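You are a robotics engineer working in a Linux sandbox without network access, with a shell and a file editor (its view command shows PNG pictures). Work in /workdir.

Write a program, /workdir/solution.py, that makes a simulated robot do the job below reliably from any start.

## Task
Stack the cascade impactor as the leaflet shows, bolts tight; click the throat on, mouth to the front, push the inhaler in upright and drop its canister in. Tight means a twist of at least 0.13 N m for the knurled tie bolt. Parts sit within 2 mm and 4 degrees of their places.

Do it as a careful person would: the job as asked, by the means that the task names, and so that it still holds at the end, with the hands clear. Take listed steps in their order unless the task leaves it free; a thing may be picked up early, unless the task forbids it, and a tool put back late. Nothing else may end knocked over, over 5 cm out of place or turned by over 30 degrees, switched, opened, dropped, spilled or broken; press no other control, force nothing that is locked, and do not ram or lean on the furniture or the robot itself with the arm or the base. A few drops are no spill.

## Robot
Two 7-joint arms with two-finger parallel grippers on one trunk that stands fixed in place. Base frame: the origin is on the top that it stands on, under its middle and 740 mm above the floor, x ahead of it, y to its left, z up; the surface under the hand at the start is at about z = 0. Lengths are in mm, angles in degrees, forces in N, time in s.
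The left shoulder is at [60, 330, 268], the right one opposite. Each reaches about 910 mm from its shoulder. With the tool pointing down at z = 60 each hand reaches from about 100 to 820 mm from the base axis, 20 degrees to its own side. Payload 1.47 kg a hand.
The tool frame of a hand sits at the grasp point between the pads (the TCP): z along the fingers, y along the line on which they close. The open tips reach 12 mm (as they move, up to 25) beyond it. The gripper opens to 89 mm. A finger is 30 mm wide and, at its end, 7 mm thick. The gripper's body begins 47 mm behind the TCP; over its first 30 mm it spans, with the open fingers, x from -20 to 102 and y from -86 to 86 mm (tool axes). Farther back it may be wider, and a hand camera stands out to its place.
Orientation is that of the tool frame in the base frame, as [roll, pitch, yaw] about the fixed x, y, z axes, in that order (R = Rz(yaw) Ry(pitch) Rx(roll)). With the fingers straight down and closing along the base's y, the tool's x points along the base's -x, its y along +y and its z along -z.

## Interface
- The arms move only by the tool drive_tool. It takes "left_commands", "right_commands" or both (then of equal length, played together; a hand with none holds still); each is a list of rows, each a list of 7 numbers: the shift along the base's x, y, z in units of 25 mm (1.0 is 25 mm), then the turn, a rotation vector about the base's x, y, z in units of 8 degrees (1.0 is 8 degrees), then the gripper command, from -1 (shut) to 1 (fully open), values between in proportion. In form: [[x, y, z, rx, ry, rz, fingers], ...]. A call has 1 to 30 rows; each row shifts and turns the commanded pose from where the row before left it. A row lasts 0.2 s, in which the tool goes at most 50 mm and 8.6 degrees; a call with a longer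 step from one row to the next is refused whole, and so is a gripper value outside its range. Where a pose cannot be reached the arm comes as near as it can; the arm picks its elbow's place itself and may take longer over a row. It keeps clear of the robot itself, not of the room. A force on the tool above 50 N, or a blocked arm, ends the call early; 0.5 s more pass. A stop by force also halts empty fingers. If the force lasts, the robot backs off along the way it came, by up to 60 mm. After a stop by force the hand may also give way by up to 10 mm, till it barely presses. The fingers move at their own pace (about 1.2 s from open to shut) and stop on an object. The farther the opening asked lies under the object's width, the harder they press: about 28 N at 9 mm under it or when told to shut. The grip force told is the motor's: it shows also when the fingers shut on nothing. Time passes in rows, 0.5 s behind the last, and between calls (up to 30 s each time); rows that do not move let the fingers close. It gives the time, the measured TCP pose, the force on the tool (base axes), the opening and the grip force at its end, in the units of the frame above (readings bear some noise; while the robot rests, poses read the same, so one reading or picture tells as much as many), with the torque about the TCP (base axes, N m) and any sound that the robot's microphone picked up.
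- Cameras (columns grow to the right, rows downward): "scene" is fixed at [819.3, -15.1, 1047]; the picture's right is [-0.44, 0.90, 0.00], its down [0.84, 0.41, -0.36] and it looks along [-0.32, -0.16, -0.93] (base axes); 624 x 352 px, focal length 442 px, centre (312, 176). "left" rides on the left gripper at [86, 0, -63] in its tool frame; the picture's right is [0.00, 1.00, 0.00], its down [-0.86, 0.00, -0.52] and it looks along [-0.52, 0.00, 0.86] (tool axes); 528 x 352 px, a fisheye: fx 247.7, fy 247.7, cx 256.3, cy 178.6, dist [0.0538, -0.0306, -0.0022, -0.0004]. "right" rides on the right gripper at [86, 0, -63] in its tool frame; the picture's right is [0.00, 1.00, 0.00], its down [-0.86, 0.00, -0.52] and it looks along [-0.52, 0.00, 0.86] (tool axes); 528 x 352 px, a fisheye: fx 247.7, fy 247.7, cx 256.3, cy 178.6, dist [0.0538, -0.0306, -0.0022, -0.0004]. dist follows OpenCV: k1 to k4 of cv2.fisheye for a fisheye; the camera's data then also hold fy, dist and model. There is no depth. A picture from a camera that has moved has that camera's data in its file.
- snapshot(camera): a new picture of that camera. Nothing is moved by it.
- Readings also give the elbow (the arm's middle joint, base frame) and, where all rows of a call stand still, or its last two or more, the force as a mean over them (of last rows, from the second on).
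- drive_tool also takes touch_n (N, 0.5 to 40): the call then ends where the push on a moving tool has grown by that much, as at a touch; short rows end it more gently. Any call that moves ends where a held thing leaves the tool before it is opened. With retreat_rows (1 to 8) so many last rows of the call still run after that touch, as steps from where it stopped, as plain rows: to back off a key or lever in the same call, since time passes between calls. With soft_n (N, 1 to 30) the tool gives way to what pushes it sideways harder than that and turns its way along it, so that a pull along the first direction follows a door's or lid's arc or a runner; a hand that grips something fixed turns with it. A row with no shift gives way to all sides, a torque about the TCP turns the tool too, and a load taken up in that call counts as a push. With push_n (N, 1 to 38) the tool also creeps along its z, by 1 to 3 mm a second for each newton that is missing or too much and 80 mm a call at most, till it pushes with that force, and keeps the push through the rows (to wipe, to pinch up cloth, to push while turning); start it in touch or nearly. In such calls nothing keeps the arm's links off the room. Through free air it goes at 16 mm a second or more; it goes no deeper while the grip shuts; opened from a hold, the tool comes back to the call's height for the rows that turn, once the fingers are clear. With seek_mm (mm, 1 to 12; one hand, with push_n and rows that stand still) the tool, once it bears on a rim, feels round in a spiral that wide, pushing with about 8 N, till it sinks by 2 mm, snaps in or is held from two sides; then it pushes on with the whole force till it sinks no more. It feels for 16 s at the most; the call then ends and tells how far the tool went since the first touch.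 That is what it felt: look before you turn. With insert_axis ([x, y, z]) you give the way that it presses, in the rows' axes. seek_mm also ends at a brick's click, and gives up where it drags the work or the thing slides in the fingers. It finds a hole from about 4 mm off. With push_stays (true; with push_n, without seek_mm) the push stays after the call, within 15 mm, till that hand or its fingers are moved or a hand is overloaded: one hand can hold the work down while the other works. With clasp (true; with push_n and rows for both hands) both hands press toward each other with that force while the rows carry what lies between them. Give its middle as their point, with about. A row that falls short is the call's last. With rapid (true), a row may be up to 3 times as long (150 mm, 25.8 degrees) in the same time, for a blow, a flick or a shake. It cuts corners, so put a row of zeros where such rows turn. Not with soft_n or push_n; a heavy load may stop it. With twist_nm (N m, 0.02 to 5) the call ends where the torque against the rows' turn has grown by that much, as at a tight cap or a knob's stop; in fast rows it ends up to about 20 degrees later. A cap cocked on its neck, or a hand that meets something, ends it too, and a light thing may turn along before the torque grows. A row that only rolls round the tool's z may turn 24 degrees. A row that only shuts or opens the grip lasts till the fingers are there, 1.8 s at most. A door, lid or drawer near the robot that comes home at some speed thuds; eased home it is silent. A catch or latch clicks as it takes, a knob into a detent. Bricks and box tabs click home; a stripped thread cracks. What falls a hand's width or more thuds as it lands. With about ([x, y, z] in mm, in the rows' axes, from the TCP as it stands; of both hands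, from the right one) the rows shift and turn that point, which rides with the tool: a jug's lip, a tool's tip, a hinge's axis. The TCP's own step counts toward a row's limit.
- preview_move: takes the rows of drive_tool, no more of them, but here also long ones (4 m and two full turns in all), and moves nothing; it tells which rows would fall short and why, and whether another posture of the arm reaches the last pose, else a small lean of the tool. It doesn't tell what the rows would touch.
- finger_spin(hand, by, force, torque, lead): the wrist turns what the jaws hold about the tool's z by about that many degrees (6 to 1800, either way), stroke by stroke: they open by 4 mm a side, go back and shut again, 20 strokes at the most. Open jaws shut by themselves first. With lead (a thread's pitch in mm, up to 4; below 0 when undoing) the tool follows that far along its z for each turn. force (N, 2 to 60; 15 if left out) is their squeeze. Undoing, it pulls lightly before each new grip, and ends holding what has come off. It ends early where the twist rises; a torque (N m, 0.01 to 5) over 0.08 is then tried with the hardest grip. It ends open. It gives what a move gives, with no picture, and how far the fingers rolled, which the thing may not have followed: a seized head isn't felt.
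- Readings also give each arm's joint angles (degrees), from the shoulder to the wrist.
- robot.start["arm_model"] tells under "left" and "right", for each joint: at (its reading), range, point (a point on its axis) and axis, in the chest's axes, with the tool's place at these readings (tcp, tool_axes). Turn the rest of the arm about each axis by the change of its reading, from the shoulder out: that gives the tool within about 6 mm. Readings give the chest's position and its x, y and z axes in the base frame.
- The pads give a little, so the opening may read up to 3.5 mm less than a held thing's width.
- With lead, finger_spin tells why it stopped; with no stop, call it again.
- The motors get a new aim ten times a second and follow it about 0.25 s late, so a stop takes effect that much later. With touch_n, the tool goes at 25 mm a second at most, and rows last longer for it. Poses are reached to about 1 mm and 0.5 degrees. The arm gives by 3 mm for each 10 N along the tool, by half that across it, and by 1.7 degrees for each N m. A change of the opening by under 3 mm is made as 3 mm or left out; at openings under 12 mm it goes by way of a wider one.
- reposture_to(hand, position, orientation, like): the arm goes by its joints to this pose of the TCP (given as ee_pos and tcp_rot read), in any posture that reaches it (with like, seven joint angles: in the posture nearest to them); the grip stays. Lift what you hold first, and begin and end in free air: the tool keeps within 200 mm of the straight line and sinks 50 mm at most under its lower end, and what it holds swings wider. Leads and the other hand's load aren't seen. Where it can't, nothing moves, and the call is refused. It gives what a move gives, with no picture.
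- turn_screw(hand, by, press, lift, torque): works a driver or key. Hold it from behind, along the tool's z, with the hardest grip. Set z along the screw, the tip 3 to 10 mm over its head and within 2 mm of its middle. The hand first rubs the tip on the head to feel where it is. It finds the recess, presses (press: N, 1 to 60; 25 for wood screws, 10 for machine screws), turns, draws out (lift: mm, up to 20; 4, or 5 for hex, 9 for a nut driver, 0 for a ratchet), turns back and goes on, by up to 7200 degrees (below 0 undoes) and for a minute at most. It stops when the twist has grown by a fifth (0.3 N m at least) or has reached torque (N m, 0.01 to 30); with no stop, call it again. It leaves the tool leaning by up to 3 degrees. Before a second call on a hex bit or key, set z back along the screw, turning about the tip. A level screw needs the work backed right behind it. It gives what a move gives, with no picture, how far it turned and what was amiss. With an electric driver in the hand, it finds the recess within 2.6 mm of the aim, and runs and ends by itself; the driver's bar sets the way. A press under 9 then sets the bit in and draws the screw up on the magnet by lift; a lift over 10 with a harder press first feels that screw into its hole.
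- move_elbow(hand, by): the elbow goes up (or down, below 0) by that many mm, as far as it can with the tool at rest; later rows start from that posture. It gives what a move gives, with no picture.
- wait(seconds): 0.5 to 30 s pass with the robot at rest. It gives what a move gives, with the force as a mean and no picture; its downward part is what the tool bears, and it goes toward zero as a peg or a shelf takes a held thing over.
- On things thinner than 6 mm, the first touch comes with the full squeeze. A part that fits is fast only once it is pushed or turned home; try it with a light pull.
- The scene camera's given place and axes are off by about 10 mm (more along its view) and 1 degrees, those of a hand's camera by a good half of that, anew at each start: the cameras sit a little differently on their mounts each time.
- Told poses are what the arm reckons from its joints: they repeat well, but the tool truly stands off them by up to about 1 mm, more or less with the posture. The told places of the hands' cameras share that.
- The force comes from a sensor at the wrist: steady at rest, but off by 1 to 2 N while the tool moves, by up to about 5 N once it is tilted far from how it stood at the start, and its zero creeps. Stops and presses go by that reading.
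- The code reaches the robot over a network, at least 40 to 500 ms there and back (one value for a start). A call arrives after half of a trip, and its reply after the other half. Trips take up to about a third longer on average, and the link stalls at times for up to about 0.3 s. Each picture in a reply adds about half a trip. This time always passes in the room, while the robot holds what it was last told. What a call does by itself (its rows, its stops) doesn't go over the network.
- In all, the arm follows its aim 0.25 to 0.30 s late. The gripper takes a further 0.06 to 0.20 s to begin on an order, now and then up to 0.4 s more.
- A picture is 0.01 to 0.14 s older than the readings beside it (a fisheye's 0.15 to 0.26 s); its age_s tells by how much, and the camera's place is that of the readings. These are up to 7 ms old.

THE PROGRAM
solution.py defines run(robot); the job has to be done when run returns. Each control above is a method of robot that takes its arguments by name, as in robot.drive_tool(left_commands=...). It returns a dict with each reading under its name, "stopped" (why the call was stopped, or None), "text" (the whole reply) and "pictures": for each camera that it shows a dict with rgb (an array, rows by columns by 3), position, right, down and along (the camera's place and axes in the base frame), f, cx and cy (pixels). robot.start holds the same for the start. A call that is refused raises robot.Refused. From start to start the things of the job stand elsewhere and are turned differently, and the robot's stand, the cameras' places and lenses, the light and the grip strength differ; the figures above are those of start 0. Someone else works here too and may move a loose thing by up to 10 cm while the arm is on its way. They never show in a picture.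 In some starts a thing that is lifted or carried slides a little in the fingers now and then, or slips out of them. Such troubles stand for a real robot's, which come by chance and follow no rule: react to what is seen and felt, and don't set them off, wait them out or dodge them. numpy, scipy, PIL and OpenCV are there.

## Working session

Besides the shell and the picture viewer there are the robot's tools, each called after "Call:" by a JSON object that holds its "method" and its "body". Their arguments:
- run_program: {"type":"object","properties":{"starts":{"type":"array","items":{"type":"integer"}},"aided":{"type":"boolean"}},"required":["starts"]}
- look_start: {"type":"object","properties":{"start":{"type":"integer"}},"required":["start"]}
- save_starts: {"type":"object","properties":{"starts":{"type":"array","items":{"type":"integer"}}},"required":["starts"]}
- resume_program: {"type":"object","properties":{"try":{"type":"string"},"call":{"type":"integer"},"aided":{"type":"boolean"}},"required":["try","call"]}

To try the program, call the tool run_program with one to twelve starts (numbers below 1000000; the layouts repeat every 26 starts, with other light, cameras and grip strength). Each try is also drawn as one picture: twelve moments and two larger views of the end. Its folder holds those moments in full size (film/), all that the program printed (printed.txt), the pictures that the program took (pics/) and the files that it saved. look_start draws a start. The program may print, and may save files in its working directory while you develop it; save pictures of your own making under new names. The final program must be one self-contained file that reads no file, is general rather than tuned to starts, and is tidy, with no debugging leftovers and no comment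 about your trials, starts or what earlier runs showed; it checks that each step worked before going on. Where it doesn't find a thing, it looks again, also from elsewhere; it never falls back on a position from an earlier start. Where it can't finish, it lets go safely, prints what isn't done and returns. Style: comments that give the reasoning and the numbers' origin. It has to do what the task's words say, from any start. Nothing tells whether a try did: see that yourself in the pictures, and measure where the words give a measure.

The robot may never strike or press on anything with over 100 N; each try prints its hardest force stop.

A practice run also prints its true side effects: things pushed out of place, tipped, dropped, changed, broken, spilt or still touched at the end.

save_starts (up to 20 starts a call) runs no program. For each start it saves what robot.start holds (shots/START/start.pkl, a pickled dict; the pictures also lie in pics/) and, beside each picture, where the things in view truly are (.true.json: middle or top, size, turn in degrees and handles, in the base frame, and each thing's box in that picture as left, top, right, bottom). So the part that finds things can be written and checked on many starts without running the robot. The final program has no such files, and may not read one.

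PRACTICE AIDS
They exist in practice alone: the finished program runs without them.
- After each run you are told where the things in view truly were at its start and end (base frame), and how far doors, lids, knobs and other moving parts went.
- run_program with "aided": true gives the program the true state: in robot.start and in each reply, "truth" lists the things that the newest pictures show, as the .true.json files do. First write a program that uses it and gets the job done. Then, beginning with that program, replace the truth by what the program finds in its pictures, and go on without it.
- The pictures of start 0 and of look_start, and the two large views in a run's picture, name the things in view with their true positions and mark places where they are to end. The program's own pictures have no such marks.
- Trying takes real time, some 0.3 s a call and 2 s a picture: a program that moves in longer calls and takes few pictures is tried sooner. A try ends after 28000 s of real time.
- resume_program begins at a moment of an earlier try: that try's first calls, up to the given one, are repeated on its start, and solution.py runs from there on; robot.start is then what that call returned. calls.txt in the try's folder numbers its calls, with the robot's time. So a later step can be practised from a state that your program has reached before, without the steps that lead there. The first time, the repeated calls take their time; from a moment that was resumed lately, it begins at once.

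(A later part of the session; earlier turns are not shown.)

```bash
cd /workdir; cat src/a_geometry* src/e_arm*; cat exp4.py dev.py
```

```text
import colorsys
import contextlib
import functools
import itertools
import math
import time
from typing import NamedTuple

import cv2
import numpy as np
from scipy.ndimage import maximum_filter1d
from scipy.spatial.transform import Rotation

UP = np.array([0.0, 0.0, 1.0])


class Trouble(Exception):
    """A step did not work, and trying again has not helped."""


class Lost(Exception):
    """The part has left the fingers."""


class Slid(Exception):
    """How the part lies in the fingers is no longer known well enough."""


# ---------------------------------------------------------------------------
# Geometry (mm and degrees, in the base frame unless said otherwise)
# ---------------------------------------------------------------------------

def turn(vector):
    """The rotation matrix of a rotation vector."""
    return Rotation.from_rotvec(np.radians(vector)).as_matrix()


def turn_between(before, after):
    """The rotation vector that takes one orientation to another."""
    return np.degrees(Rotation.from_matrix(after @ before.T).as_rotvec())


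def heading(yaw):
    return np.array([math.cos(math.radians(yaw)), math.sin(math.radians(yaw)), 0.0])


def bearing(vector):
    return math.degrees(math.atan2(vector[1], vector[0]))


def wrap(angle, period=360):
    return (angle + period / 2) % period - period / 2


def length(vector):
    return float(np.linalg.norm(vector))


def apart(a, b):
    """The distance of two places as seen from above."""
    return math.hypot(a[0] - b[0], a[1] - b[1])


def at_height(place, z):
    return np.array([place[0], place[1], z], float)


def lattice(box, spacing):
    """Points spread through a box that is given by its three spans."""
    lines = [np.linspace(a, b, 1 + math.ceil(abs(b - a) / spacing)) for a, b in box]
    return np.stack(np.meshgrid(*lines), -1).reshape(-1, 3)


class Pose:
    def __init__(self, place, axes):
        self.place, self.axes = np.array(place, float), np.array(axes, float)

    @property
    def yaw(self):
        return bearing(self.axes[:, 1]) - 90

    @property
    def tilt(self):
        return math.degrees(math.acos(np.clip(self.axes[2, 2], -1, 1)))

    def point(self, own):
        """Points of this pose's own frame, in the base frame."""
        return self.place + np.asarray(own, float) @ self.axes.T

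    def own(self, point):
        return (point - self.place) @ self.axes

    def shifted(self, way):
        return Pose(self.place + way, self.axes)

    def __matmul__(self, inner):
        """A pose that is given in this one's frame, in the base frame."""
        return Pose(self.point(inner.place), self.axes @ inner.axes)

    @property
    def inverse(self):
        return Pose(self.own(np.zeros(3)), self.axes.T)

    def put(self, pose):
        self.place, self.axes = pose.place.copy(), pose.axes.copy()


def upright(place, yaw=0.0):
    return Pose(place, turn(yaw * UP))


# ---------------------------------------------------------------------------
# The gripper
# ---------------------------------------------------------------------------

FULL_OPENING = 88.8
# The camera's side of the hand stands out, so it leans much farther the other way.
LEAST_LEAN, MOST_LEAN = -40, 70


def attitude(yaw, lean=0.0):
    """The tool's orientation. At yaw 0 the fingers close along y and the camera rides on the
    -x side. A lean tips the wrist away from the camera's side, about the closing line."""
    return turn(yaw * UP) @ turn([0, lean, 0]) @ np.diag([-1.0, 1.0, -1.0])


def lean_of(axes):
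    return math.degrees(math.atan2(axes[2, 0], -axes[2, 2]))


def tip_reach(opening):
    """How far the fingertips stand beyond the TCP: the fingers swing on an arc (measured)."""
    return float(np.interp(opening, [0, 10, 20, 28, 36, 54, 70, 89],
                           [24.4, 25.0, 25.2, 25.1, 24.4, 22.1, 18.7, 12.3]))


def finger_boxes(opening):
    """The blade, rib, knuckle and link of each finger, as spans along the tool's axes."""
    tip, inner = tip_reach(opening), opening / 2
    boxes = []
    for side in (-1, 1):
        boxes += [((-15, 15), (side * inner, side * (inner + 8)), (tip - 40, tip + 1)),
                  ((-9, 9), (side * inner, side * (inner + 16)), (tip - 40, tip - 8)),
                  ((-17, 17), (side * inner, side * (inner + 22)), (-50, tip - 31)),
                  ((-17, 17), (side * inner, side * 78), (-77, tip - 52))]
    return boxes


@functools.cache
def hand_hull(opening):
    """Points that fill the hand, in the tool's frame; its back was measured in scene pictures."""
    front = [((-20, 20), (-60, 60), (-77, -47)), ((20, 102), (-20, 20), (-90, -47))]  # and camera
    back = [((-42, 42), (-60, 60), (-150, -77)), ((-48, 48), (-70, 70), (-210, -150))]
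    wrist = ((-95, 95), (-95, 95), (-290, -210))
    return np.vstack([lattice(box, 10) for box in finger_boxes(opening)] + [lattice(wrist, 32)]
                     + [lattice(box, 15) for box in front] + [lattice(box, 22) for box in back])



# ---------------------------------------------------------------------------
# An arm
# ---------------------------------------------------------------------------

UPPER_ARM, FOREARM = 297.7, 351.2  # from the arm's model


def camera_pose(picture):
    axes = np.transpose([picture[key] for key in ("right", "down", "along")])
    return Pose(picture["position"], Rotation.from_matrix(axes).as_matrix())


class Arm:
    """The readings, the camera and the moves of one arm."""

    def __init__(self, robot, side):
        self.robot, self.side = robot, side
        self.read(robot.start)
        self.camera = self.tool.inverse @ camera_pose(robot.start["pictures"][side])
        self.sign = 1 if side == "left" else -1
        self.shoulder = np.array(robot.start["chest position"]) + [60, 330 * self.sign, 0]
        self.asked = FULL_OPENING
        self.mount = np.zeros(6)
        self.grey = None  # the boards' colour as this camera gives it
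        self.held = None  # the part in the fingers
        self.grip = None  # its pose in the tool's frame
        self.held_width = 0.0

    def reading(self, name):
        return np.array(self.reply[f"{self.side}_{name}"], float)

    def read(self, reply):
        self.reply = reply
        axes = Rotation.from_euler("xyz", self.reading("tcp_rot"), degrees=True).as_matrix()
        self.tool = Pose(self.reading("ee_pos"), axes)

    @property
    def opening(self):
        return float(self.reading("opening"))

    @property
    def heard(self):
        """Whether a catch took during the last call."""
        return any(sound in str(self.reply.get("heard")) for sound in ("snap", "click"))

    def twist(self):
        """The torque about the upright, at rest."""
        self.stand(3)
        return self.reading("ft_torque")[2]

    def outward_yaw(self, place):
        """The yaw with the camera on the far side; the wrist rolls as far either way from it."""
        return bearing(place - self.shoulder) + 180

    def roll(self, pose):
        return wrap(pose.yaw - self.outward_yaw(pose.place))

    def roll_now(self):
        """Like roll, but beyond half a turn too: the last joint tells which way it has gone."""
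        joint = self.sign * self.reading("joint angles")[6]
        return joint + wrap(self.roll(self.tool) - joint)

    def posture(self, pose):
        """The span from the shoulder to the wrist, and how far the wrist is bent and rolled, with
        the elbow on top. In the arm's model the wrist's joint lies 247 mm behind the TCP and 76 mm
        aside, and the forearm's axis runs 12.75 degrees under the line from the elbow to it."""
        behind, along = pose.point([0, 0, -246.8]) - self.shoulder, pose.axes[:, 2]
        aside = behind - (behind @ along) * along
        for _ in range(4):
            wrist = behind - 76 * aside / length(aside)
            span = length(wrist)
            cosine = (span ** 2 + FOREARM ** 2 - UPPER_ARM ** 2) / (2 * span * FOREARM)
            pitch = math.asin(wrist[2] / span) - math.acos(min(cosine, 1)) - math.radians(12.75)
            forearm = math.cos(pitch) * heading(bearing(wrist)) + math.sin(pitch) * UP
            aside = forearm - (forearm @ along) * along
        return span, math.degrees(math.acos(forearm @ along)), bearing(aside @ pose.axes)

    def look(self):
        time.sleep(0.5)  # the arm is still settling, and a picture is up to 0.26 s old
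        picture = self.robot.snapshot(camera=self.side)["pictures"][self.side]
        self.tool = camera_pose(picture) @ self.camera.inverse
        view = View(picture, self.mount)
        view.mask_gripper(self.tool, self.opening)
        view.tool = self.tool  #DEV
        return view

    def drive(self, steps, **options):
        """Plays rows of a shift and a turn each. Returns why they were stopped, if they were."""
        fingers = 2 * self.asked / FULL_OPENING - 1
        rows = [[*map(float, step / [25, 25, 25, 8, 8, 8]), fingers] for step in np.array(steps)]
        for first in range(0, len(rows), 30):
            commands = {f"{self.side}_commands": rows[first:first + 30]}
            self.read(self.robot.drive_tool(**commands, **options))
            if self.reply["stopped"]:
                break
        if self.reply["stopped"] or self.reply.get("heard"): trace("   stop", str(self.reply["stopped"]).replace("the force on the tool changed by as much as was asked; the commanded pose now lies on the row's line, as far along as the tool got", "touch"), self.reply.get("heard"), self.opening)  #DEV
        if self.held:
            self.held.put(self.tool @ self.grip)
            if self.opening < 0.8 * self.held_width:
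                self.held = None
                raise Lost
        return self.reply["stopped"]

    def stand(self, rows=1, **options):
        return self.drive(np.zeros((rows, 6)), **options)

    def set_opening(self, opening):
        self.asked = opening
        self.stand()

    def shift(self, way, pace=30.0, **options):
        count = max(1, math.ceil(length(way) / pace))
        return self.drive([[*np.divide(way, count), 0, 0, 0]] * count, **options)

    def way_to(self, goal, pace):
        """Poses along a straight line, a row apart, rolling the way that the wrist has room. It
        has little while the tool leans far, so the tool is righted for the way."""
        def stop(pose, roll):
            yaw = self.outward_yaw(pose.place) + roll
            return np.r_[pose.place, yaw, turn_between(attitude(0), turn(-yaw * UP) @ pose.axes)]

        stops = [stop(self.tool, self.roll_now()), stop(goal, self.roll(goal))]
        if math.hypot(apart(*stops), stops[1][3] - stops[0][3]) > 20:
            stops[1:1] = [np.r_[end[:4], end[4:] * 25 / max(length(end[4:]), 25)] for end in stops]
        way = stops[:1]
        for start, end in zip(stops, stops[1:]):
            count = math.ceil(max(length((end - start)[:3]) / pace, length((end - start)[3:]) / 8))
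            way.extend(np.linspace(start, end, count + 1)[1:])
        return [Pose(step[:3], turn(step[3] * UP) @ turn(step[4:]) @ attitude(0)) for step in way]

    def follow(self, poses, pace, **options):
        """Goes through some poses, at most pace mm a row."""
        steps = []
        for before, after in zip(poses, poses[1:]):
            step = np.r_[after.place - before.place, turn_between(before.axes, after.axes)]
            count = math.ceil(max(length(step[:3]) / pace, length(step[3:]) / 8.5, 1))
            steps += [step / count] * count
        return self.drive(steps or np.zeros((1, 6)), **options)

    def move(self, goal, pace, **options):
        return self.follow(self.way_to(goal, pace), pace, **options)

    def go(self, goal, within=4.0, pace=40.0):
        """Moves through free air, and makes sure of having arrived."""
        for _ in range(3):
            stopped = self.move(goal, pace)
            if stopped:
                raise Trouble(f"the {self.side} arm was stopped: {stopped}")
            miss = length(goal.place - self.tool.place)
            askew = length(turn_between(self.tool.axes, goal.axes))
            if miss < within and askew < max(within, 0.6):
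                return
        if miss > within + 1.5 or askew > within + 1.5:
            raise Trouble(f"the {self.side} arm does not reach {goal.place.round()}")

    def let_go(self, room):
        self.held = None
        self.set_opening(min(self.opening + room, FULL_OPENING))

    def lift_elbow(self):
        """Left to itself the elbow drifts aside and down, till the forearm meets the leaflet.
        The fifth joint reads about 0 while the elbow is on top."""
        if abs(self.reading("joint angles")[4]) > 20:
            before = self.reading("joint angles")  #DEV
            self.read(self.robot.move_elbow(hand=self.side, by=200))
            trace("   elbow", self.side, before.round(), self.reading("joint angles").round(), self.reply["stopped"])  #DEV


_job_run = _run
def _truth(name, place):
    T = [t for t in REC.last.get("truth") or [] if name.split()[0] in t["name"]]
    t = min(T, key=lambda t: apart(t["centre"], place)) if T else None
    return t and (t["centre"], "yaw", t["yaw"], "tilt", t["tilt"], t["foot_top_z"])


def _run(robot):
    key = round(robot.start["right_ee_pos"][0])
    J = Job(robot); DEV["job"] = J; DEV["step"] = "find the parts"
    todo = {449: [(J.cone, 150), (J.canister, 150), (J.filter, 60), (J.stages[2], 100)],
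            425: [(J.throat, 150), (J.inhaler, 150), (J.bolts[0], 120), (J.cups[1], 100)],
            351: [(J.bolts[0], 150), (J.cone, 90), (J.inhaler, 80), (J.stages[3], 120)],
            311: [(J.canister, 60), (J.throat, 70), (J.filter, 70), (J.cups[2], 120)]}
    todo = todo.get(key) or todo.get(key - 1)
    if not todo:
        return _job_run(robot)
    J.survey()
    _append("states.pkl", (REC.n, 0, "start", get_state(J))); _append("states.pkl", (REC.n, 1, "after", get_state(J)))
    J.see_host = lambda view, seat: True
    adopt = J.adopt
    def adopt2(part, thing, area):
        adopt(part, thing, area); trace("TRUTH", _truth(part.kind.name, part.middle))
    J.adopt = adopt2
    for part, z in todo:
        DEV["step"] = "drop " + part.kind.name
        trace("DROP", part.kind.name)
        top = part.kind.stand.top if part.kind.stand else 0
        seat = Seat(Thing(BOARD, part), np.zeros(3), top + 15, top + 6)
        try:
            arm, grasp, aside = J.plan(part, seat)
            if not J.take(arm, part, grasp):
                trace("NOT TAKEN"); continue
            place = at_height(0.45 * part.place + 0.55 * J.stack.place, z)
            tool = Pose(place, part.axes) @ grasp
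            try:
                J.travel(arm, Pose(tool.place, attitude(arm.outward_yaw(place) + 40, 22)))
            except Lost:
                trace("lost by itself")
            arm.let_go(12); arm.stand(3); part.found = False
            J.install(part, seat, lambda arm, seat: J.feel_home(arm, seat, 4, beyond=6) < 5)
            J.loose.append(part); part.standing = True; part.put(seat.rest()); part.found = True
            trace("RECOVERED", _truth(part.kind.name, part.middle), part.middle)
        except (Trouble, Lost, robot.Refused) as e:
            trace("TROUBLE", _tb.format_exc(), _truth(part.kind.name, part.middle))
            J.let_go_safely()
        if REC.last["clock"] > 1000:
            break


# ---- development harness (not part of the final program) ----
import pickle as _pickle, os as _os, time as _time, glob as _glob, traceback as _tb
np.set_printoptions(precision=2, suppress=True, linewidth=170)


def trace(*a):
    line = " ".join(("%.2f" % x if isinstance(x, float) else str(x)) for x in a)
    line = "[%d %.0f] " % (REC.n, REC.last["clock"]) + line
    if REC.robot is None:
        print(line)
    else:
        with open("trace.txt", "a") as f:
            f.write(line + "\n")


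def _pack(reply):
    r = dict(reply)
    r["pictures"] = {c: {**p, "rgb": cv2.imencode(".png", p["rgb"])[1]} for c, p in (reply.get("pictures") or {}).items()}
    return r


def _unpack(reply):
    r = dict(reply)
    r["pictures"] = {c: {**p, "rgb": cv2.imdecode(p["rgb"], cv2.IMREAD_COLOR)} for c, p in reply["pictures"].items()}
    return r


def load_log(path):
    out = []
    with open(path, "rb") as f:
        while True:
            try:
                out.append(_pickle.load(f))
            except (EOFError, _pickle.UnpicklingError):
                return out


def _append(path, item):
    with open(path, "ab") as f:
        _pickle.dump(item, f)


class EndOfLog(BaseException):
    pass


class Recorder:
    """Logs all calls. With a robot, `played` is only copied; without one it is played from call `n` on."""

    def __init__(self, robot, played=None, path="log.pkl", n=0):
        self.robot, self.played, self.n, self.path = robot, played or [], n, path
        self.Refused = robot.Refused if robot else ValueError
        self.start = _unpack(self.played[0][2]) if played else robot.start
        self.last = self.start
        for entry in self.played[:n + 1]:
            self.last = {**self.last, **entry[2]}
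            if path:
                _append(path, entry)
        if not played:
            _append(path, ("start", {}, _pack(self.start)))

    def __getattr__(self, name):
        def call(**args):
            self.n += 1
            if self.robot is None:
                if self.n >= len(self.played):
                    raise EndOfLog()
                was, old, reply = self.played[self.n]
                if was != name or [k for k in old if "commands" in k] != [k for k in args if "commands" in k]:
                    print("REPLAY DIFFERS at", self.n, was, list(old), name, list(args))
                    raise EndOfLog()
                reply = _unpack(reply)
            else:
                try:
                    reply = getattr(self.robot, name)(**args)
                except self.Refused as e:
                    trace("REFUSED", name, str(e)[:300])
                    _append(self.path, (name, args, _pack({**self.last, "pictures": {}, "stopped": "refused"})))
                    raise
                _append(self.path, (name, args, _pack(reply)))
            self.last = {**self.last, **reply}
            return reply
        return call


def _P(p):
    return p.place.copy(), p.axes.copy()


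def _parts(J):
    return [*J.stages, J.cone, J.throat, J.inhaler, *J.bolts, J.canister, J.filter, *J.cups]


def get_state(J):
    parts = _parts(J)
    return dict(parts=[(_P(p), p.found, p.finder and p.finder.side, p in J.loose, p.standing) for p in parts],
                fittings=[parts.index(p) for p in J.fittings], boards=[_P(b) for b in J.boards],
                stack=J.stack and _P(J.stack), leaflet=J.leaflet and _P(J.leaflet), stands=[(s.shape is SLEEVE, _P(s)) for s in J.stands],
                arms=[({k: v for k, v in a.reply.items() if k not in ("pictures", "truth", "arm_model")}, _P(a.tool), a.asked, a.mount.copy(), a.grey) for a in J.arms])


def stack_shape(stages_done):
    shape = BASE
    for k in range(stages_done):
        shape += (STAGE + (CUP if k else FILTER)).body.moved(z=FIRST_LEVEL + k * STAGE_RISE)
    return shape


def set_state(J, st):
    parts = _parts(J)
    for p, (pose, found, finder, loose, *standing) in zip(parts, st["parts"]):
        p.put(Pose(*pose)); p.found = found; p.finder = finder and J.arms[finder == "right"]; p.standing = all(standing)
        if not loose:
            J.loose.remove(p)
    J.fittings = [parts[i] for i in st["fittings"]]
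    J.boards = [Thing(BOARD, Pose(*b)) for b in st["boards"]]
    done = sum(p not in J.loose for p in J.stages)
    J.stack = Thing(stack_shape(done), Pose(*st["stack"]))
    if sum(p not in J.loose for p in J.cups + [J.filter]) > done:
        J.stack.shape += CUP.body.moved(z=FIRST_LEVEL + done * STAGE_RISE)
    J.leaflet = st.get("leaflet") and Thing(LEAFLET, Pose(*st["leaflet"]))
    J.stands = [Thing(SLEEVE if sleeve else SOCKET, Pose(*pose)) for sleeve, pose in st.get("stands", [])]
    for a, (reply, tool, asked, mount, grey) in zip(J.arms, st["arms"]):
        a.reply, a.tool, a.asked, a.grey = reply, Pose(*tool), asked, grey
        a.mount[:] = mount


_run, _steps, _look, _drive = run, Job.steps, Arm.look, Arm.drive
RESUME = None
DEV = dict(job=None, step=None, pend=[], skip=0, state=None, out=".")


def _flush():
    J = DEV["job"]
    for d, arm in DEV["pend"]:
        parts = _parts(J)
        d.update(parts=[(p.kind.name, _P(p), p in J.loose) for p in parts], held=parts.index(arm.held) if arm.held else None,
                 stack=J.stack and _P(J.stack), mount=arm.mount.copy(), state=d.pop("state"))
        if DEV["out"]:
            _append(DEV["out"] + "/looks.pkl", d)
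    DEV["pend"].clear()


def _dev_steps(self):
    DEV["job"] = self
    if DEV["state"]:
        set_state(self, DEV["state"])
    for index, (name, step) in enumerate(_steps(self)):
        if index >= DEV["skip"]:
            _flush()
            DEV["step"] = name
            if DEV["out"] and not DEV.get("over"):
                _append(DEV["out"] + "/states.pkl", (REC.n, index, name, get_state(self)))
            yield name, step


def _dev_look(self):
    _flush()
    view = _look(self)
    DEV["pend"].append((dict(n=REC.n, side=self.side, tool=_P(self.tool), opening=self.opening, step=DEV["step"], state=get_state(DEV["job"])), self))
    return view


def _dev_drive(self, *a, **k):
    _flush()
    return _drive(self, *a, **k)


Job.steps, Arm.look, Arm.drive = _dev_steps, _dev_look, _dev_drive


def resume_from(folder, n):
    _, DEV["skip"], _, DEV["state"] = [s for s in load_log(folder + "/states.pkl") if s[0] == n][0]


def run(robot):
    global REC
    t = _time.time()
    if RESUME:
        resume_from(*RESUME)
        REC = Recorder(robot, load_log(RESUME[0] + "/log.pkl")[:RESUME[1] + 1], n=RESUME[1])
    else:
        REC = Recorder(robot)
    try:
        _run(REC)
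    finally:
        _flush()
        print("calls", REC.n, "real", round(_time.time() - t), "cpu", round(_time.process_time()))
```

```bash
cd /workdir; cat src/b_shapes* src/c_view*
```

```text
# ---------------------------------------------------------------------------
# Shapes: the edges that a camera sees of a thing, and the solids that hide edges
# ---------------------------------------------------------------------------

class Shape:
    """In the thing's own frame: z up from its foot, x to its front."""

    def __init__(self, edges=(), walls=(), rods=(), blocks=()):
        self.edges = np.reshape(edges, (-1, 9))    # a point on an edge, its direction, its rounding
        self.walls = np.reshape(walls, (-1, 4))    # y, z0, z1, r: outlines of upright cylinders
        self.rods = np.reshape(rods, (-1, 5))      # y, z0, z1, r0, r1: frustums, hollow if r < 0
        self.blocks = np.reshape(blocks, (-1, 6))  # x0, x1, y0, y1, z0, z1: solid boxes

    def __add__(self, other):
        return Shape(np.vstack([self.edges, other.edges]), np.vstack([self.walls, other.walls]),
                     np.vstack([self.rods, other.rods]), np.vstack([self.blocks, other.blocks]))

    def moved(self, y=0.0, z=0.0):
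        return Shape(self.edges + [0, y, z, *np.zeros(6)], self.walls + [y, z, z, 0],
                     self.rods + [y, z, z, 0, 0], self.blocks + [0, 0, y, y, z, z])

    def on_both_sides(self, y):
        return self.moved(y) + self.moved(-y)

    def hides(self, points, eye):
        """Which points have one of the solids between them and the eye."""
        rays = eye - points
        rays /= np.linalg.norm(rays, axis=1, keepdims=True)
        steps = np.r_[0.4, 1:12, 12:150:2.5]
        x, y, z = (points[:, None] + rays[:, None] * steps[:, None]).T
        inside = np.zeros(x.shape, bool)
        skin = 0.25  # an edge is not hidden by the solid that it lies on
        for middle, z0, z1, r0, r1 in self.rods:
            radius = r0 + (r1 - r0) * (z - z0) / (z1 - z0) - skin
            within = (z > z0) & (z < z1 - skin) & (x * x + (y - middle) ** 2 < radius ** 2)
            inside = inside | within if r0 > 0 else inside & ~within
        for x0, x1, y0, y1, z0, z1 in self.blocks:
            inside |= ((x > x0 + skin) & (x < x1 - skin) & (y > y0 + skin) & (y < y1 - skin)
                       & (z > z0) & (z < z1 - skin))
        return inside.any(axis=0)

    @property
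    def top(self):
        return max([*self.rods[:, 2], *self.blocks[:, 5]])

    @property
    def body(self):
        return Shape(rods=self.rods, blocks=self.blocks)

    def solids(self):
        """The corners of each solid."""
        circle = np.array([heading(angle) for angle in range(0, 360, 15)])
        return ([np.vstack([r0 * circle + [0, y, z0], r1 * circle + [0, y, z1]])
                 for y, z0, z1, r0, r1 in self.rods]
                + [np.array([*itertools.product(*box.reshape(3, 2))]) for box in self.blocks])

    def corners(self):
        return np.vstack(self.solids)

    def middle(self):
        return (self.corners.min(axis=0) + self.corners.max(axis=0)) / 2

    @property
    def radius(self):
        return np.linalg.norm(self.corners - self.middle, axis=1).max()

    def all_edges(self, eye):
        """The points, directions and roundings of its edges and of its walls' outlines."""
        edges = [self.edges]
        for y, z0, z1, r in self.walls:
            way = eye - [0, y, 0]
            spread = math.degrees(math.acos(r / max(r, apart(way, (0, 0)))))
            for side in (-spread, spread):
                foot = [0, y, 0] + r * heading(bearing(way) + side)
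                edges.append(line(foot + z0 * UP, foot + z1 * UP).edges)
        return np.hsplit(np.vstack(edges), 3)

    def seen_from(self, eye):
        """The points and directions of the edges that are in plain sight from there."""
        points, directions, roundings = self.all_edges(eye)
        # A rounded edge shows only as an outline, where the line of sight grazes it.
        radii = np.linalg.norm(roundings, axis=1) / math.sqrt(2)
        across = np.cross(directions, eye - points)
        across /= np.linalg.norm(across, axis=1, keepdims=True)
        bulges = np.sum(across * roundings, axis=1)
        shown = (np.abs(bulges) >= 0.9 * radii) & ~self.hides(points, eye)
        points = points - roundings + across * np.copysign(radii, bulges)[:, None]
        return points[shown], directions[shown]


def line(start, end, spacing=3.0):
    start, way = np.array(start, float), np.subtract(end, start)
    shares = np.linspace(0.1, 0.9, max(3, round(length(way) / spacing)))
    return Shape([[*(start + share * way), *(way / length(way)), 0, 0, 0] for share in shares])


def outline(corners, spacing=3.0):
    return sum((line(a, b, spacing) for a, b in zip(corners, corners[1:] + corners[:1])), Shape())


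def ring(r, z):
    angles = np.linspace(0, 360, max(16, round(1.8 * r)), endpoint=False)
    return Shape([[*(r * heading(a) + z * UP), *heading(a + 90), 0, 0, 0] for a in angles])


def rod(r, z0, z1, top_r=None):
    return Shape(rods=[0, z0, z1, r, top_r or r])


def post(r, z0, z1):
    """A rod whose sides show against what lies behind it."""
    return rod(r, z0, z1) + Shape(walls=[0, z0, z1, r])


def hollow(r, z0, z1):
    return rod(-r, z0, z1)


def rectangle(x0, x1, half, z, spacing=3.0):
    return outline([(x0, -half, z), (x1, -half, z), (x1, half, z), (x0, half, z)], spacing)


def block(x0, x1, half, z0, z1):
    return Shape(blocks=[x0, x1, -half, half, z0, z1])


def cuboid(x0, x1, half, z0, z1, radius):
    """A box with rounded edges. A rounding leads from the middle of the curve to the corner."""
    uprights = (line((x, y, z0), (x, y, z1), 2) for x in (x0, x1) for y in (-half, half))
    shape = sum(uprights, block(x0, x1, half, z0, z1) + rectangle(x0, x1, half, z0, 2)
                + rectangle(x0, x1, half, z1, 2))
    points, directions, roundings = np.hsplit(shape.edges, 3)
    roundings += radius * np.sign(points - [(x0 + x1) / 2, 0, (z0 + z1) / 2]) * (directions == 0)
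    return shape


def slab(depth, width, top, spacing):
    """A dark plate lying on the table."""
    sides = (-depth / 2, depth / 2, width / 2)
    return block(*sides, -1, top) + rectangle(*sides, top, spacing) + rectangle(*sides, 0, spacing)


# The sizes below were measured on the parts, in calibrated close views and with the gripper.
BOARD_TOP = 8.0
POST_Y = 43.0      # the two posts of the base, and the cone's ears over them
FIRST_LEVEL = 20.0  # the ring on the base, where the stack begins
STAGE_RISE = 18.0  # what each stage adds to the stack

BOARD = slab(248, 253, BOARD_TOP, 10)  # one is 248 mm wide, the other 258
BASE = (slab(90, 130, 14, 5) + rectangle(30.3, 42.8, 25.5, 14)  # the plate and its yellow label
        + ring(27.2, 19.6) + rod(27, 0, FIRST_LEVEL)
        + (ring(8, 52) + post(8, 14, 52)).on_both_sides(POST_Y))
FILTER = ring(16.9, 11.2) + ring(18, 0) + post(18, 0, 11)
CUP = ring(18.4, 12) + ring(18, 0) + post(18, 0, 12) + hollow(16.7, 8.6, 12) + ring(16.7, 8.6)
STAGE = (ring(27.1, 3.3) + ring(27.1, 17.8) + post(27, 0, 18)  # the coloured band
         + ring(22.8, 18) + ring(22.8, 21.3) + rod(22.8, 0, 21.3)  # the spigot
         + ring(27.2, 0) + ring(24.8, 0) + hollow(24.8, 0, 15.7) + ring(24.8, 15.4))  # underneath
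EARS = sum((line((x, y * 26, z), (x, y * 50, z)) for x in (-11.5, 11.5) for y in (-1, 1)
            for z in (6, 14)), block(-11.5, 11.5, 54.6, 6, 14))
CONE = (ring(27.2, 0) + ring(27.2, 14) + rod(27, 0, 14) + rod(27, 13.7, 22.5, 15)
        + ring(15, 22.5) + post(15, 22.5, 36.4) + ring(15, 36.4) + ring(11.2, 36.4)  # the neck
        + EARS + line((-7, 0, 14), (7, 0, 14)).on_both_sides(54.6)
        + (ring(4.5, 14) + ring(3.2, 6)).on_both_sides(POST_Y) + ring(23, 0))
BOLT_HEAD = ring(10.6, 120.2) + ring(10.6, 106) + post(10.6, 106, 120.2)
BOLT = BOLT_HEAD + ring(2.7, 0) + post(2.7, 0, 100)
SLEEVE = ring(7.3, 57) + post(7.3, 0, 57)  # what a bolt stands in on its board
THROAT = (cuboid(-14.9, 17.3, 15, 17, 52.2, 1.7) + ring(9, 4) + post(9, 4, 17)
          + cuboid(17.3, 36.1, 16.2, 21.9, 49.8, 3.8))  # the mouth
SOCKET = rod(13.5, 0, 17)  # what the throat stands in on its board
MOUTHPIECE = cuboid(-30.2, 0, 10.6, 4.7, 20.2, 3.2) + outline(  # and its black opening
    [(-30.2, -7.9, 6.8), (-30.2, 7.9, 6.8), (-30.2, 7.9, 16.6), (-30.2, -7.9, 16.6)], 2)
INHALER_RIM = ring(14.5, 56.2) + ring(12.4, 56.2) + post(14.5, 32, 56.2)
INHALER = INHALER_RIM + ring(14.5, 0) + post(14.5, 0, 32) + MOUTHPIECE
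CANISTER = (ring(10.2, 0) + rod(10.2, 0, 8) + post(11.7, 8, 54.2) + ring(11.7, 54.2)
            + ring(11.7, 42.6))  # the label's blue band
LEAFLET = sum((block(-200, -step, 212, 0, 1.73 * (step + 14)) for step in range(0, 154, 14)),
              Shape())  # it leans back from its foot, at 60 degrees
TRUNK = rod(56, 0, 40) + rod(45, 0, 130) + rod(22, 0, 900)  # the robot's own


class Thing(Pose):
    """A shape at a pose."""

    def __init__(self, shape, pose):
        super().__init__(pose.place, pose.axes)
        self.shape = shape

    @property
    def middle(self):
        return self.point(self.shape.middle)

    @property
    def corners(self):
        return self.point(self.shape.corners)

    @property
    def top(self):
        return self.corners[:, 2].max()

    def edges_for(self, view, screens=()):
        """The points and directions of the edges that this view should show."""
        points, directions = self.shape.seen_from(self.own(view.eye))
        points, directions = self.point(points), directions @ self.axes.T
        shown = view.shows(points)
        for screen in screens:
            shown[shown] = ~screen.shape.hides(screen.own(points[shown]), screen.own(view.eye))
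        return points[shown], directions[shown]


class Relief:
    """How high some things stand over each square millimetre round the robot."""

    HALF = 1200

    def __init__(self, things):
        solids = [thing.point(corners) for thing in things for corners in thing.shape.solids]
        self.outlines = sorted(((corners[:, 2].max(), cv2.convexHull(self.cells(corners)))
                                for corners in solids), key=lambda outline: outline[0])
        self.maps = {}

    def cells(self, points):
        return np.int32(points[..., :2] + self.HALF + 0.5)

    def heights(self, points, margin=0):
        """The greatest height within that margin of each point."""
        if margin not in self.maps:
            self.maps[margin] = np.zeros((2 * self.HALF, 2 * self.HALF), np.float32)
            for top, corners in self.outlines:
                cv2.fillConvexPoly(self.maps[margin], corners, top)
                cv2.polylines(self.maps[margin], [corners], True, top, 2 * margin + 1)
        cells = self.cells(points)
        return self.maps[margin][cells[..., 1], cells[..., 0]]

    def headroom(self, points, margin=0):
        """How far the points could come straight down."""
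        return float(np.min(points[:, 2] - self.heights(points, margin)))

    def crowding(self, points):
        """A cost for points that come down close by things, and a great one for each that hits."""
        cost = 0
        for margin, toll in ((7, 2), (5, 7), (3, 16), (1, 39)):
            points = points[points[:, 2] < self.heights(points, margin) + 1]
            if not len(points):
                return cost
            cost += toll
        return cost + 150 * np.sum(points[:, 2] < self.heights(points) + 1)


# ---------------------------------------------------------------------------
# Pictures, and fitting shapes to them
# ---------------------------------------------------------------------------

class View:
    """A picture with its camera. The views of a hand share that hand's mount correction:
    a shift and a turn in the camera's own axes."""

    def __init__(self, picture, mount=None):
        self.rgb = picture["rgb"].astype(np.float32)
        self.tone = np.sqrt(self.rgb + 4)  # evens out the grain between dark and bright
        smooth = cv2.blur(self.tone, (1, 3))
        self.grain = np.median(np.linalg.norm(np.diff(smooth, axis=1), axis=2))
        self.told_eye = np.array(picture["position"], float)
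        self.told_axes = np.array([picture[key] for key in ("right", "down", "along")], float)
        self.focal = np.array([picture["f"], picture.get("fy", picture["f"])])
        self.centre = np.array([picture["cx"], picture["cy"]])
        self.dist = picture.get("dist")
        self.mount = np.zeros(6) if mount is None else mount
        self.clear = np.zeros(self.rgb.shape[:2], np.uint8)
        self.clear[4:-4, 4:-4] = 1

    @property
    def eye(self):
        return self.told_eye + self.mount[:3] @ self.told_axes

    @property
    def axes(self):
        return turn(self.mount[3:]).T @ self.told_axes

    def lens(self, rays):
        """Pixels of rays that are given in the camera's axes."""
        if self.dist is None:
            scale = 1 / np.maximum(rays[..., 2], 1e-6)
        else:
            off = np.maximum(np.hypot(rays[..., 0], rays[..., 1]), 1e-9)
            angle = np.minimum(np.arctan2(off, rays[..., 2]), 1.5)
            scale = angle * np.polyval([*self.dist[::-1], 1], angle * angle) / off
        return self.centre + self.focal * rays[..., :2] * scale[..., None]

    def pixels(self, points):
        return self.lens((points - self.eye) @ self.axes.T)

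    def mask_gripper(self, tool, opening):
        """Leaves out the lens's dark rim and what the fingers cover."""
        rows, columns = np.indices(self.clear.shape)
        self.clear[np.hypot(columns - self.centre[0], rows - self.centre[1]) > 250] = 0
        for box in finger_boxes(opening):
            pixels = self.pixels(tool.point(lattice(box, 15)))
            cv2.fillConvexPoly(self.clear, cv2.convexHull(np.int32(pixels)), 0)

    def sample(self, image, pixels, method=cv2.INTER_LINEAR):
        grid = np.float32(pixels if pixels.ndim == 3 else pixels[None])
        if not grid.size:
            return np.zeros(pixels.shape[:-1] + image.shape[2:], image.dtype)
        values = cv2.remap(image, grid, None, method)
        return values if pixels.ndim == 3 else values[0]

    def shows(self, points):
        return self.sample(self.clear, self.pixels(points), cv2.INTER_NEAREST) > 0

    def colours(self, points):
        """The colours at those of the points that are in the picture."""
        return self.sample(self.rgb, self.pixels(points[self.shows(points)]))

    def edge_offsets(self, pixels, normals, reach):
        """How far along each normal the likeliest edge lies, in pixels; NaN where none does."""
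        steps = np.arange(-reach - 1.5, reach + 1.6, 0.25)
        across = pixels[:, None] + normals[:, None] * steps[:, None]
        along = (normals[:, ::-1] * [-1, 1])[:, None]
        profile = sum(self.sample(self.tone, across + k * along, cv2.INTER_CUBIC)
                      for k in (-1, 0, 1)) / 3
        slope = np.linalg.norm(profile[:, 4:] - profile[:, :-4], axis=2)
        before, here, after, steps = slope[:, :-2], slope[:, 1:-1], slope[:, 2:], steps[3:-3]
        peak = (here >= before) & (here > after) & (here > 0.1 + 2.5 * self.grain)
        merit = peak * np.sqrt(here) * np.exp(-(steps / reach) ** 2)
        best = np.arange(len(pixels)), merit.argmax(axis=1)
        bend = np.minimum(before[best] - 2 * here[best] + after[best], -1e-6)
        offsets = steps[best[1]] + 0.125 * (before[best] - after[best]) / bend
        return np.where(merit[best] > 0, offsets, np.nan)

    def misses(self, thing, reach, screens=()):
        """For each shown edge point of a thing: the point, how far the picture's edge lies from
        it in pixels, and by how many pixels it would go that way per mm of motion."""
        points, directions = thing.edges_for(self, screens)
        pixels = self.pixels(points)
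        motion = np.stack([self.pixels(points + 0.1 * axis) - pixels for axis in np.eye(3)], 2) * 10
        along = np.einsum("npk,nk->np", motion, directions)
        normals = along[:, ::-1] * [-1, 1] / (np.linalg.norm(along, axis=1, keepdims=True) + 1e-9)
        # The shapes are good to half a millimetre; from close by, that counts as one pixel.
        unit = max(1, 0.5 * self.focal[0] / length(thing.point(thing.shape.top * UP) - self.eye))
        return (points, self.edge_offsets(pixels, normals, reach * unit) / unit,
                np.einsum("npk,np->nk", motion, normals) / unit)


# Freedoms of a fit: rows of a shift (mm) and a turn (degrees) about the thing's place.
SLIDE = np.eye(6)[[0, 1]]
SLIDE_AND_TURN = np.eye(6)[[0, 1, 5]]
SHIFT = np.eye(6)[[0, 1, 2]]
FREE = np.eye(6)
MOUNT_DOUBT = np.array([6, 6, 6, 0.6, 0.6, 0.6])  # how far a hand's camera sits off its told place


def fit(views, thing, freedoms, reaches=(6, 4, 2, 1.5), screens=()):
    """Moves a thing till its edges lie on the pictures' edges. Returns how well they then do."""
    fit_together([(views, thing)], freedoms, reaches, screens)
    return agreement(views, thing, screens)


def fit_together(scenes, freedoms, reaches, screens=(), mount=None):
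    """Fits several things, each to its own views; a mount, if given, is corrected along with
    them. Each round looks for edges within the next reach (pixels) and solves with weights that
    let stray edges count for little."""
    starts = 6 + len(freedoms) * np.arange(len(scenes) + 1)
    for reach in reaches:
        rows, wanted = [], []
        if mount is not None:  # what the pictures leave open stays as the robot tells it
            rows.append(np.eye(6, starts[-1]) * reach / MOUNT_DOUBT[:, None])
            wanted.append(-mount * reach / MOUNT_DOUBT)
        for (views, thing), start in zip(scenes, starts):
            for view in views:
                points, offsets, pull = view.misses(thing, reach, screens)
                row = np.zeros((len(points), starts[-1]))
                twist = np.radians(np.cross(points - thing.place, pull))
                row[:, start:start + len(freedoms)] = np.hstack([pull, twist]) @ freedoms.T
                if mount is not None:
                    row[:, :3] = -pull @ view.axes.T
                    row[:, 3:6] = -np.radians(np.cross(points - view.eye, pull)) @ view.axes.T
                rows.append(row[np.isfinite(offsets)])
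                wanted.append(offsets[np.isfinite(offsets)])
        rows, wanted, step = np.vstack(rows), np.concatenate(wanted), np.zeros(starts[-1])
        for _ in range(12):
            weighted = rows.T / (1 + ((wanted - rows @ step) / (0.25 * reach)) ** 2)
            step = np.linalg.solve(weighted @ rows + 0.1 * np.eye(len(step)), weighted @ wanted)
        if mount is not None:
            mount += step[:6]
        for (_, thing), start in zip(scenes, starts):
            motion = step[start:start + len(freedoms)] @ freedoms
            thing.place = thing.place + motion[:3]
            thing.axes = turn(motion[3:]) @ thing.axes


def borne_out(views, thing, screens=()):
    """For each shown edge point of a thing, whether its picture has an edge within a pixel."""
    return np.abs(np.concatenate([view.misses(thing, 1.5, screens)[1] for view in views])) < 1


def agreement(views, thing, screens=()):
    """The share of a thing's edges that the pictures bear out."""
    borne = borne_out(views, thing, screens)
    return borne.sum() / max(len(borne), 12)
```

```bash
cd /workdir; cat src/d_find*; cat t52.py; cat tr.sh; cat dv.py | head -60
```

```text
# ---------------------------------------------------------------------------
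# Finding things
# ---------------------------------------------------------------------------

class Map:
    """A square of the table as seen from above; rows run along y, columns along x."""

    def __init__(self, middle, radius, border, cell):
        span = np.arange(-radius - border, radius + border, cell)
        self.xy = np.stack(np.meshgrid(middle[0] + span, middle[1] + span), -1)
        self.cell, self.inside = cell, self.near(middle, radius)

    def near(self, place, radius):
        return np.linalg.norm(self.xy - place[:2], axis=2) < radius

    def paint(self, view, image, z):
        """A picture laid onto the level plane at z, and where it shows that plane."""
        pixels = view.pixels(np.dstack([self.xy, np.full(self.xy.shape[:2], z)]))
        return view.sample(image, pixels), np.float32(view.sample(view.clear, pixels) > 0)


def mean_under(image, stencil):
    return cv2.filter2D(image, -1, np.float32(stencil / np.abs(stencil).sum()),
                        borderType=cv2.BORDER_CONSTANT)


class Ground(Map):
    """The colours round a place, by which the large things are found roughly: the boards and the
    base are dark, the base's label is yellow, and the leaflet is pale but not the table's hue."""

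    def __init__(self, views, middle, radius):
        super().__init__(middle, radius, 240, 4)
        sums = seen = 0
        for view in views:
            rgb, shown = self.paint(view, view.rgb, BOARD_TOP)
            red, green, blue = cv2.split(rgb + 8)
            dimness = np.log(np.percentile(view.rgb[..., 1], 85) / green)
            pale = np.clip((0.7 - dimness) / 0.25, -1, 1)  # a board is a third as bright
            yellowness = np.minimum(red / 1.15, green) / blue * (red > green)
            redness = np.log(red / green)
            redness -= np.percentile(redness[pale * shown > 0.5], 15)
            paper = np.minimum((redness - 0.14) / 0.05, (1.1 - dimness) / 0.2)
            sums += shown * np.array([pale, np.clip(2 * (yellowness - 1.6), 0, 1),
                                      np.clip(paper, -1, 1)])
            seen += shown
        self.pale, self.yellow, self.paper = sums / np.maximum(seen, 1)

    def rate(self, shape, ahead, aside):
        """How well a shape fits at each place, up to 1: the strips on either side of its outline
        are compared. `ahead` and `aside` are the places of a stencil's cells in its frame."""
        _, depth, _, width, _, _ = shape.blocks[0]
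        if shape is LEAFLET:  # only its foot lies on the table
            outside = np.maximum(ahead, aside - width)
            return mean_under(self.paper, -np.sign(outside) * (outside < 24) * (ahead > -24))
        outside = np.maximum(np.abs(ahead) - depth, aside - width)
        scores = mean_under(self.pale, np.sign(outside) * (np.abs(outside) < 14))
        if shape is BASE:
            label = (np.abs(ahead - 36.5) < 6) & (aside < 25)
            return 0.7 * scores + 0.5 * mean_under(self.yellow, label)
        return scores

    def find(self, shape, others=()):
        """The likeliest place of a shape away from the others, as a thing, and its score."""
        allowed = np.all([self.inside] + [~self.near(other.place, 170) for other in others], axis=0)
        span = np.arange(-240, 241, self.cell)
        x, y = np.meshgrid(span, span)
        found = []
        for yaw in range(-180, 180, 6) if shape is BASE else range(-69, 70, 3):
            cos, sin, _ = heading(yaw)
            scores = self.rate(shape, x * cos + y * sin, np.abs(y * cos - x * sin)) * allowed
            cell = np.unravel_index(scores.argmax(), scores.shape)
            found.append((Thing(shape, upright(at_height(self.xy[cell], 0), yaw)), scores[cell]))
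        return max(found, key=lambda candidate: candidate[1])


def level_edges(shape, up):
    """Those edges of a shape that lie about level and show from above, when `up` is the upward
    direction in its frame."""
    eye = shape.middle + 320 * up
    points, directions, roundings = shape.all_edges(eye)
    kept = ~shape.hides(points, eye) & (np.abs(directions @ up) < 0.65)
    return (points - 0.3 * roundings)[kept], directions[kept]


class Area(Map):
    """Some views of a round stretch of the table, laid onto level planes at many heights. An edge
    lies at the same place in all the views on the plane of its own height only."""

    def __init__(self, arm, views, middle, radius, cell):
        super().__init__(middle, radius, 72, cell)
        self.arm, self.views = arm, views
        self.levels = np.arange(-8, 300, 2 * cell)
        self.edges = np.zeros((len(self.levels), *self.inside.shape), np.complex64)
        self.painted = set()
        self.weights = 1  # what the edges at each place count for
        blurs = [0.4 * cell * view.focal[0] / length(middle - view.eye) for view in views]
        self.tones = [cv2.GaussianBlur(view.tone, (0, 0), blur) for view, blur in zip(views, blurs)]

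    def blur(self, image, mm):
        return cv2.GaussianBlur(image, (0, 0), mm / self.cell)

    def discount(self, relief):
        """Lets the edges of the things that are known count for half."""
        heights = relief.heights(self.xy, 3)
        rims = heights > cv2.erode(heights, np.ones((1 + 6 // self.cell,) * 2))
        self.weights = np.where(rims | (heights > BOARD_TOP), 0.5, 1)

    def paint_edges(self, level):
        """How the edges run on a plane, as a complex number of twice their normal's angle: near 1
        in size where all the views show the same clear edge. Shadows beside one count less."""
        field = seen = 0
        for view, tone in zip(self.views, self.tones):
            tone, shown = self.paint(view, tone, self.levels[level])
            down, across = np.gradient(self.blur(tone, 1), self.cell, axis=(0, 1))
            squares, energy = (across + 1j * down) ** 2, np.sum(across ** 2 + down ** 2, axis=2)
            shown = cv2.erode(shown, np.ones((5, 5)))
            field += shown * squares.sum(axis=2) / (energy + 0.15 * self.blur(energy, 5) + 0.08)
            seen += shown
        self.edges[level] = self.weights * field / np.maximum(seen, 2)
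        self.painted.add(level)

    def match(self, points, directions, cells):
        """The best of some cells for the origin of these edges, and their scores of up to 1. The
        edges are tried in three lots, and each lot weeds out most of the cells."""
        rises, rows, columns = np.int32(np.round(points[:, ::-1] / self.cell / [2, 1, 1])).T
        size = len(self.xy)
        levels = np.arange(cells.min() // size ** 2, cells.max() // size ** 2 + 1)
        levels = np.clip(np.add.outer(levels, np.unique(rises)), 0, len(self.levels) - 1)
        for level in set(levels.flat) - self.painted:
            self.paint_edges(level)
        steps = (rises * size + rows) * size + columns
        along = np.exp(-2j * np.arctan2(directions[:, 1], directions[:, 0]))
        # The commonest direction counts for less, or a long shape would fit any straight edge.
        shares = 1 / (1 + 0.9 * (along * along.mean().conjugate()).real)
        weights, scores = np.complex64(-along * shares / shares.sum()), 0
        for lot, kept in enumerate((len(cells) // 8 + 300, len(cells) // 64 + 300, 300)):
            lookups = cells[:, None] + steps[lot::3]
            scores = scores + (self.edges.take(lookups, mode="clip") @ weights[lot::3]).real
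            best = np.argpartition(-scores, min(kept, len(cells) - 1))[:kept]
            cells, scores = cells[best], scores[best]
        return cells, scores

    def sightings(self, kind, ups, allowed):
        """Poses of a part by its edges, the likeliest first. `ups` are the directions of its frame
        that may point up. `allowed` tells for each height and place whether it may have its foot
        there: the point under its middle, level with its lowest."""
        shape, cells, found = kind.shape, np.flatnonzero(allowed & self.inside), []
        for up in ups:
            foot = shape.middle + up * np.min((shape.corners - shape.middle) @ up)
            points, directions = level_edges(shape, up)
            sparse = slice(None, None, 1 + len(points) // (120 // self.cell))
            points, directions = points[sparse] - foot, directions[sparse]
            tipped = Rotation.align_vectors([UP], [up])[0].as_matrix()
            period = kind.period if abs(up[2]) > 0.999 else 360
            # From one yaw to the next, its far ends move by three cells.
            step = math.degrees(3 * self.cell / np.hypot(*(points @ tipped.T).T[:2]).max())
            for yaw in np.arange(0, period or 1, step):
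                axes = turn(yaw * UP) @ tipped
                best, scores = self.match(points @ axes.T, directions @ axes.T, cells)
                found += [(score, cell, axes, foot) for score, cell in zip(scores, best)
                          if score > 0.25]
        marks, taken = 30 * np.eye(3)[[0, 2] if kind.period else [2]], []
        for score, cell, axes, foot in sorted(found, key=lambda sighting: -sighting[0]):
            level, row, column = np.unravel_index(cell, self.edges.shape)
            place = at_height(self.xy[row, column], self.levels[level]) - axes @ foot
            thing = Thing(shape, Pose(place, axes))
            ends = thing.middle + np.vstack([marks, -marks]) @ axes.T
            if all(np.abs(ends - other).max() > 12 for other in taken):  # not the same again
                taken.append(ends)
                yield thing, score

    def bears_out(self, thing, patches):
        """Whether those patches of a thing that show have their colours."""
        for patch in patches:
            points, seen = patch.points.edges[:, :3], []
            for view in self.views:
                hidden = thing.shape.hides(points, thing.own(view.eye))
                seen.extend(view.colours(thing.point(points[~hidden])) / self.arm.grey)
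            if (len(seen) > 4 and patch.tilts[0] <= thing.tilt <= patch.tilts[1]
                    and colour_name(np.percentile(seen, 20, axis=0)) not in patch.colours):
                return False
        return True


# Hue, saturation and brightness as multiples of the boards' grey, which takes the light out of
# them; measured on the parts, in the darkest fifth of a patch.
COLOURS = {"black": (35, 0.25, 0.42), "grey": (30, 0.2, 1.0), "pale": (30, 0.17, 3.0),
           "table": (77, 0.28, 2.9), "red": (5, 0.78, 1.6), "orange": (20, 0.8, 1.9),
           "yellow": (45, 0.77, 2.0), "green": (126, 0.55, 1.1), "teal": (201, 0.62, 1.4),
           "blue": (225, 0.58, 1.3), "purple": (282, 0.49, 1.1)}


def colour_name(rgb):
    def spot(hue, saturation, value):
        return saturation * heading(hue) + 0.25 * math.log(value + 0.01) * UP

    hue, saturation, value = colorsys.rgb_to_hsv(*rgb)
    seen = spot(360 * hue, saturation, value)
    return min(COLOURS, key=lambda name: length(spot(*COLOURS[name]) - seen))
exec(open('dv.py').read())
for run in ('037_start108','037_start111','037_start107','037_start109'):
    J=job_of(run); set_state(J,load_log(f'runs/{run}/states.pkl')[1][3]); part=J.throat
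    here=Relief(J.things()); print(run,part.place,part.yaw)
    for arm in J.arms:
        print(arm.side,[(round(g.yaw),g.slant,round(float(awkwardness(arm,part@g,g.width,here)),0),here.crowding((part@g).point(hand_hull(42)))) for g in part.standing_grasps() if abs(g.slant) in (0,12)])
    g=[g for g in part.standing_grasps() if g.slant==0][0]; P=(part@g).point(hand_hull(42)); hit=P[P[:,2]<here.heights(P)+1]; print(part.own(hit), here.heights(hit))
#!/bin/bash
# tr.sh RUN from to [candidates]
awk -v a=${2:-0} -v b=${3:-99999} -v k=${4:-2} '{split(substr($1,2),x," "); if ($1 ~ /^\[[0-9]+$/) m=x[1]+0} m<a||m>b{next} /located|elbow|leaflet/{next} /candidate/{if(++n>k) next} !/candidate/{n=0} {print}' runs/$1/trace.txt | cut -c1-190
# offline helpers
exec(open('/workdir/core.py').read())

exec(open('/workdir/dev.py').read())
import vt, json, sys, time
time.sleep=lambda s:None
def views_of(path):
    """[(side, view, tool, opening, n)]"""
    L=load_log(path); last=_unpack(L[0][2]); M={'left':np.zeros(6),'right':np.zeros(6)}; out=[]
    for n,(name,args,r) in enumerate(L):
        r=_unpack(r); last={**last,**r}
        if name=='snapshot' and args['camera']!='scene':
            s=args['camera']; v=View(r['pictures'][s],M[s])
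            v.tool=Pose(last[s+'_ee_pos'],Rotation.from_euler('xyz',last[s+'_tcp_rot'],degrees=True).as_matrix()); v.opening=last[s+'_opening']
            v.mask_gripper(v.tool,v.opening); v.side=s; v.n=n; out.append(v)
    return _unpack(L[0][2]),out
def draw(v,things=(),k=1,screens=(),gain=1.0,crop=None):
    im=cv2.resize(np.clip(v.rgb[:,:,::-1]*gain,0,255).astype('u1'),None,fx=k,fy=k,interpolation=cv2.INTER_CUBIC)
    for t in things:
        P,_=t.edges_for(v,screens)
        for q in v.pixels(P): cv2.circle(im,(int((q[0]+.5)*k),int((q[1]+.5)*k)),0 if k<3 else 1,(255,0,255),-1)
    if crop is not None:
        c=v.pixels(np.array(crop[0],float))*k; w,h=crop[1:]
        im=cv2.getRectSubPix(im,(w,h),(float(c[0]),float(c[1])))
    return im
def truth_of(s):
    T={}
    for c in ('scene','left','right'):
        for t in json.load(open(f'/workdir/shots/{s%26}/pics/000_{c}.true.json'))['things']: T[(t['name'],tuple(t['centre']))]=t
    return list(T.values())
def true_base(s):
    b=[t for t in truth_of(s) if 'base' in t['name']][0]
    return Thing(BASE,upright(at_height(np.array(b['centre'])+11*heading(b['yaw']-90),0),b['yaw']-90))
SURV=(0,6,11,17,28,39,50,77)
import pickle
def looks(run,only=None):
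    out={}; L=load_log(f'/workdir/runs/{run}/log.pkl'); D=load_log(f'/workdir/runs/{run}/looks.pkl')
    for d in D:
        if only and d['n'] not in only: continue
        pic=_unpack(L[d['n']][2])['pictures'][d['side']]
        mount=[e for e in D if e['side']==d['side']][-1]['mount']
        v=View(pic,mount); v.tool=Pose(*d['tool']); v.opening=d['opening']; v.mask_gripper(v.tool,v.opening)
        v.state=d.get('state'); v.n=d['n']; v.side=d['side']; v.step=d['step']; v.held=d['held']; v.stack=Pose(*d['stack']) if d['stack'] else None
        v.parts=[(n,Pose(*p),l) for n,p,l in d['parts']]; v.pose={n:p for n,p,l in v.parts}
        out[v.n]=v
    return out
KINDS={k.name:k for k in STAGE_KINDS+[FILTER_KIND,CUP_KIND,CONE_KIND,BOLT_KIND,THROAT_KIND,INHALER_KIND,CANISTER_KIND]}
def things_of(v):
    T=[thing_at(BOLT if n=='bolt' else KINDS[n].shape,p) for n,p,l in v.parts if p.place.any() and (l or not n.endswith(('stage','cup','filter')))]
    return T+([thing_at(stack_shape(sum(not l for n,p,l in v.parts[:6])),v.stack)] if v.stack else [])
def thing_at(shape,pose):
    return Thing(shape,pose)
def fit_sizes(make,q,groups,fixed=(),reaches=(4,3,3,2,2,1.5,1.5,1.5),screens=lambda v:()):
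    q=np.array(q,float); T=[thing_at(make(q),p) for _,p,_ in groups]
    for it,reach in enumerate(reaches):
        sh=make(q); rows=[]; want=[]; nq=len(q); N=nq+6*len(T); alt=[make(q+0.02*e) for e in np.eye(nq)]
        for k,((views,_,fr),t) in enumerate(zip(groups,T)):
            t.shape=sh
            for v in views:
                P,off,pull=v.misses(t,reach,screens(v)); ok=np.isfinite(off); P,off,pull=P[ok],off[ok],pull[ok]
```

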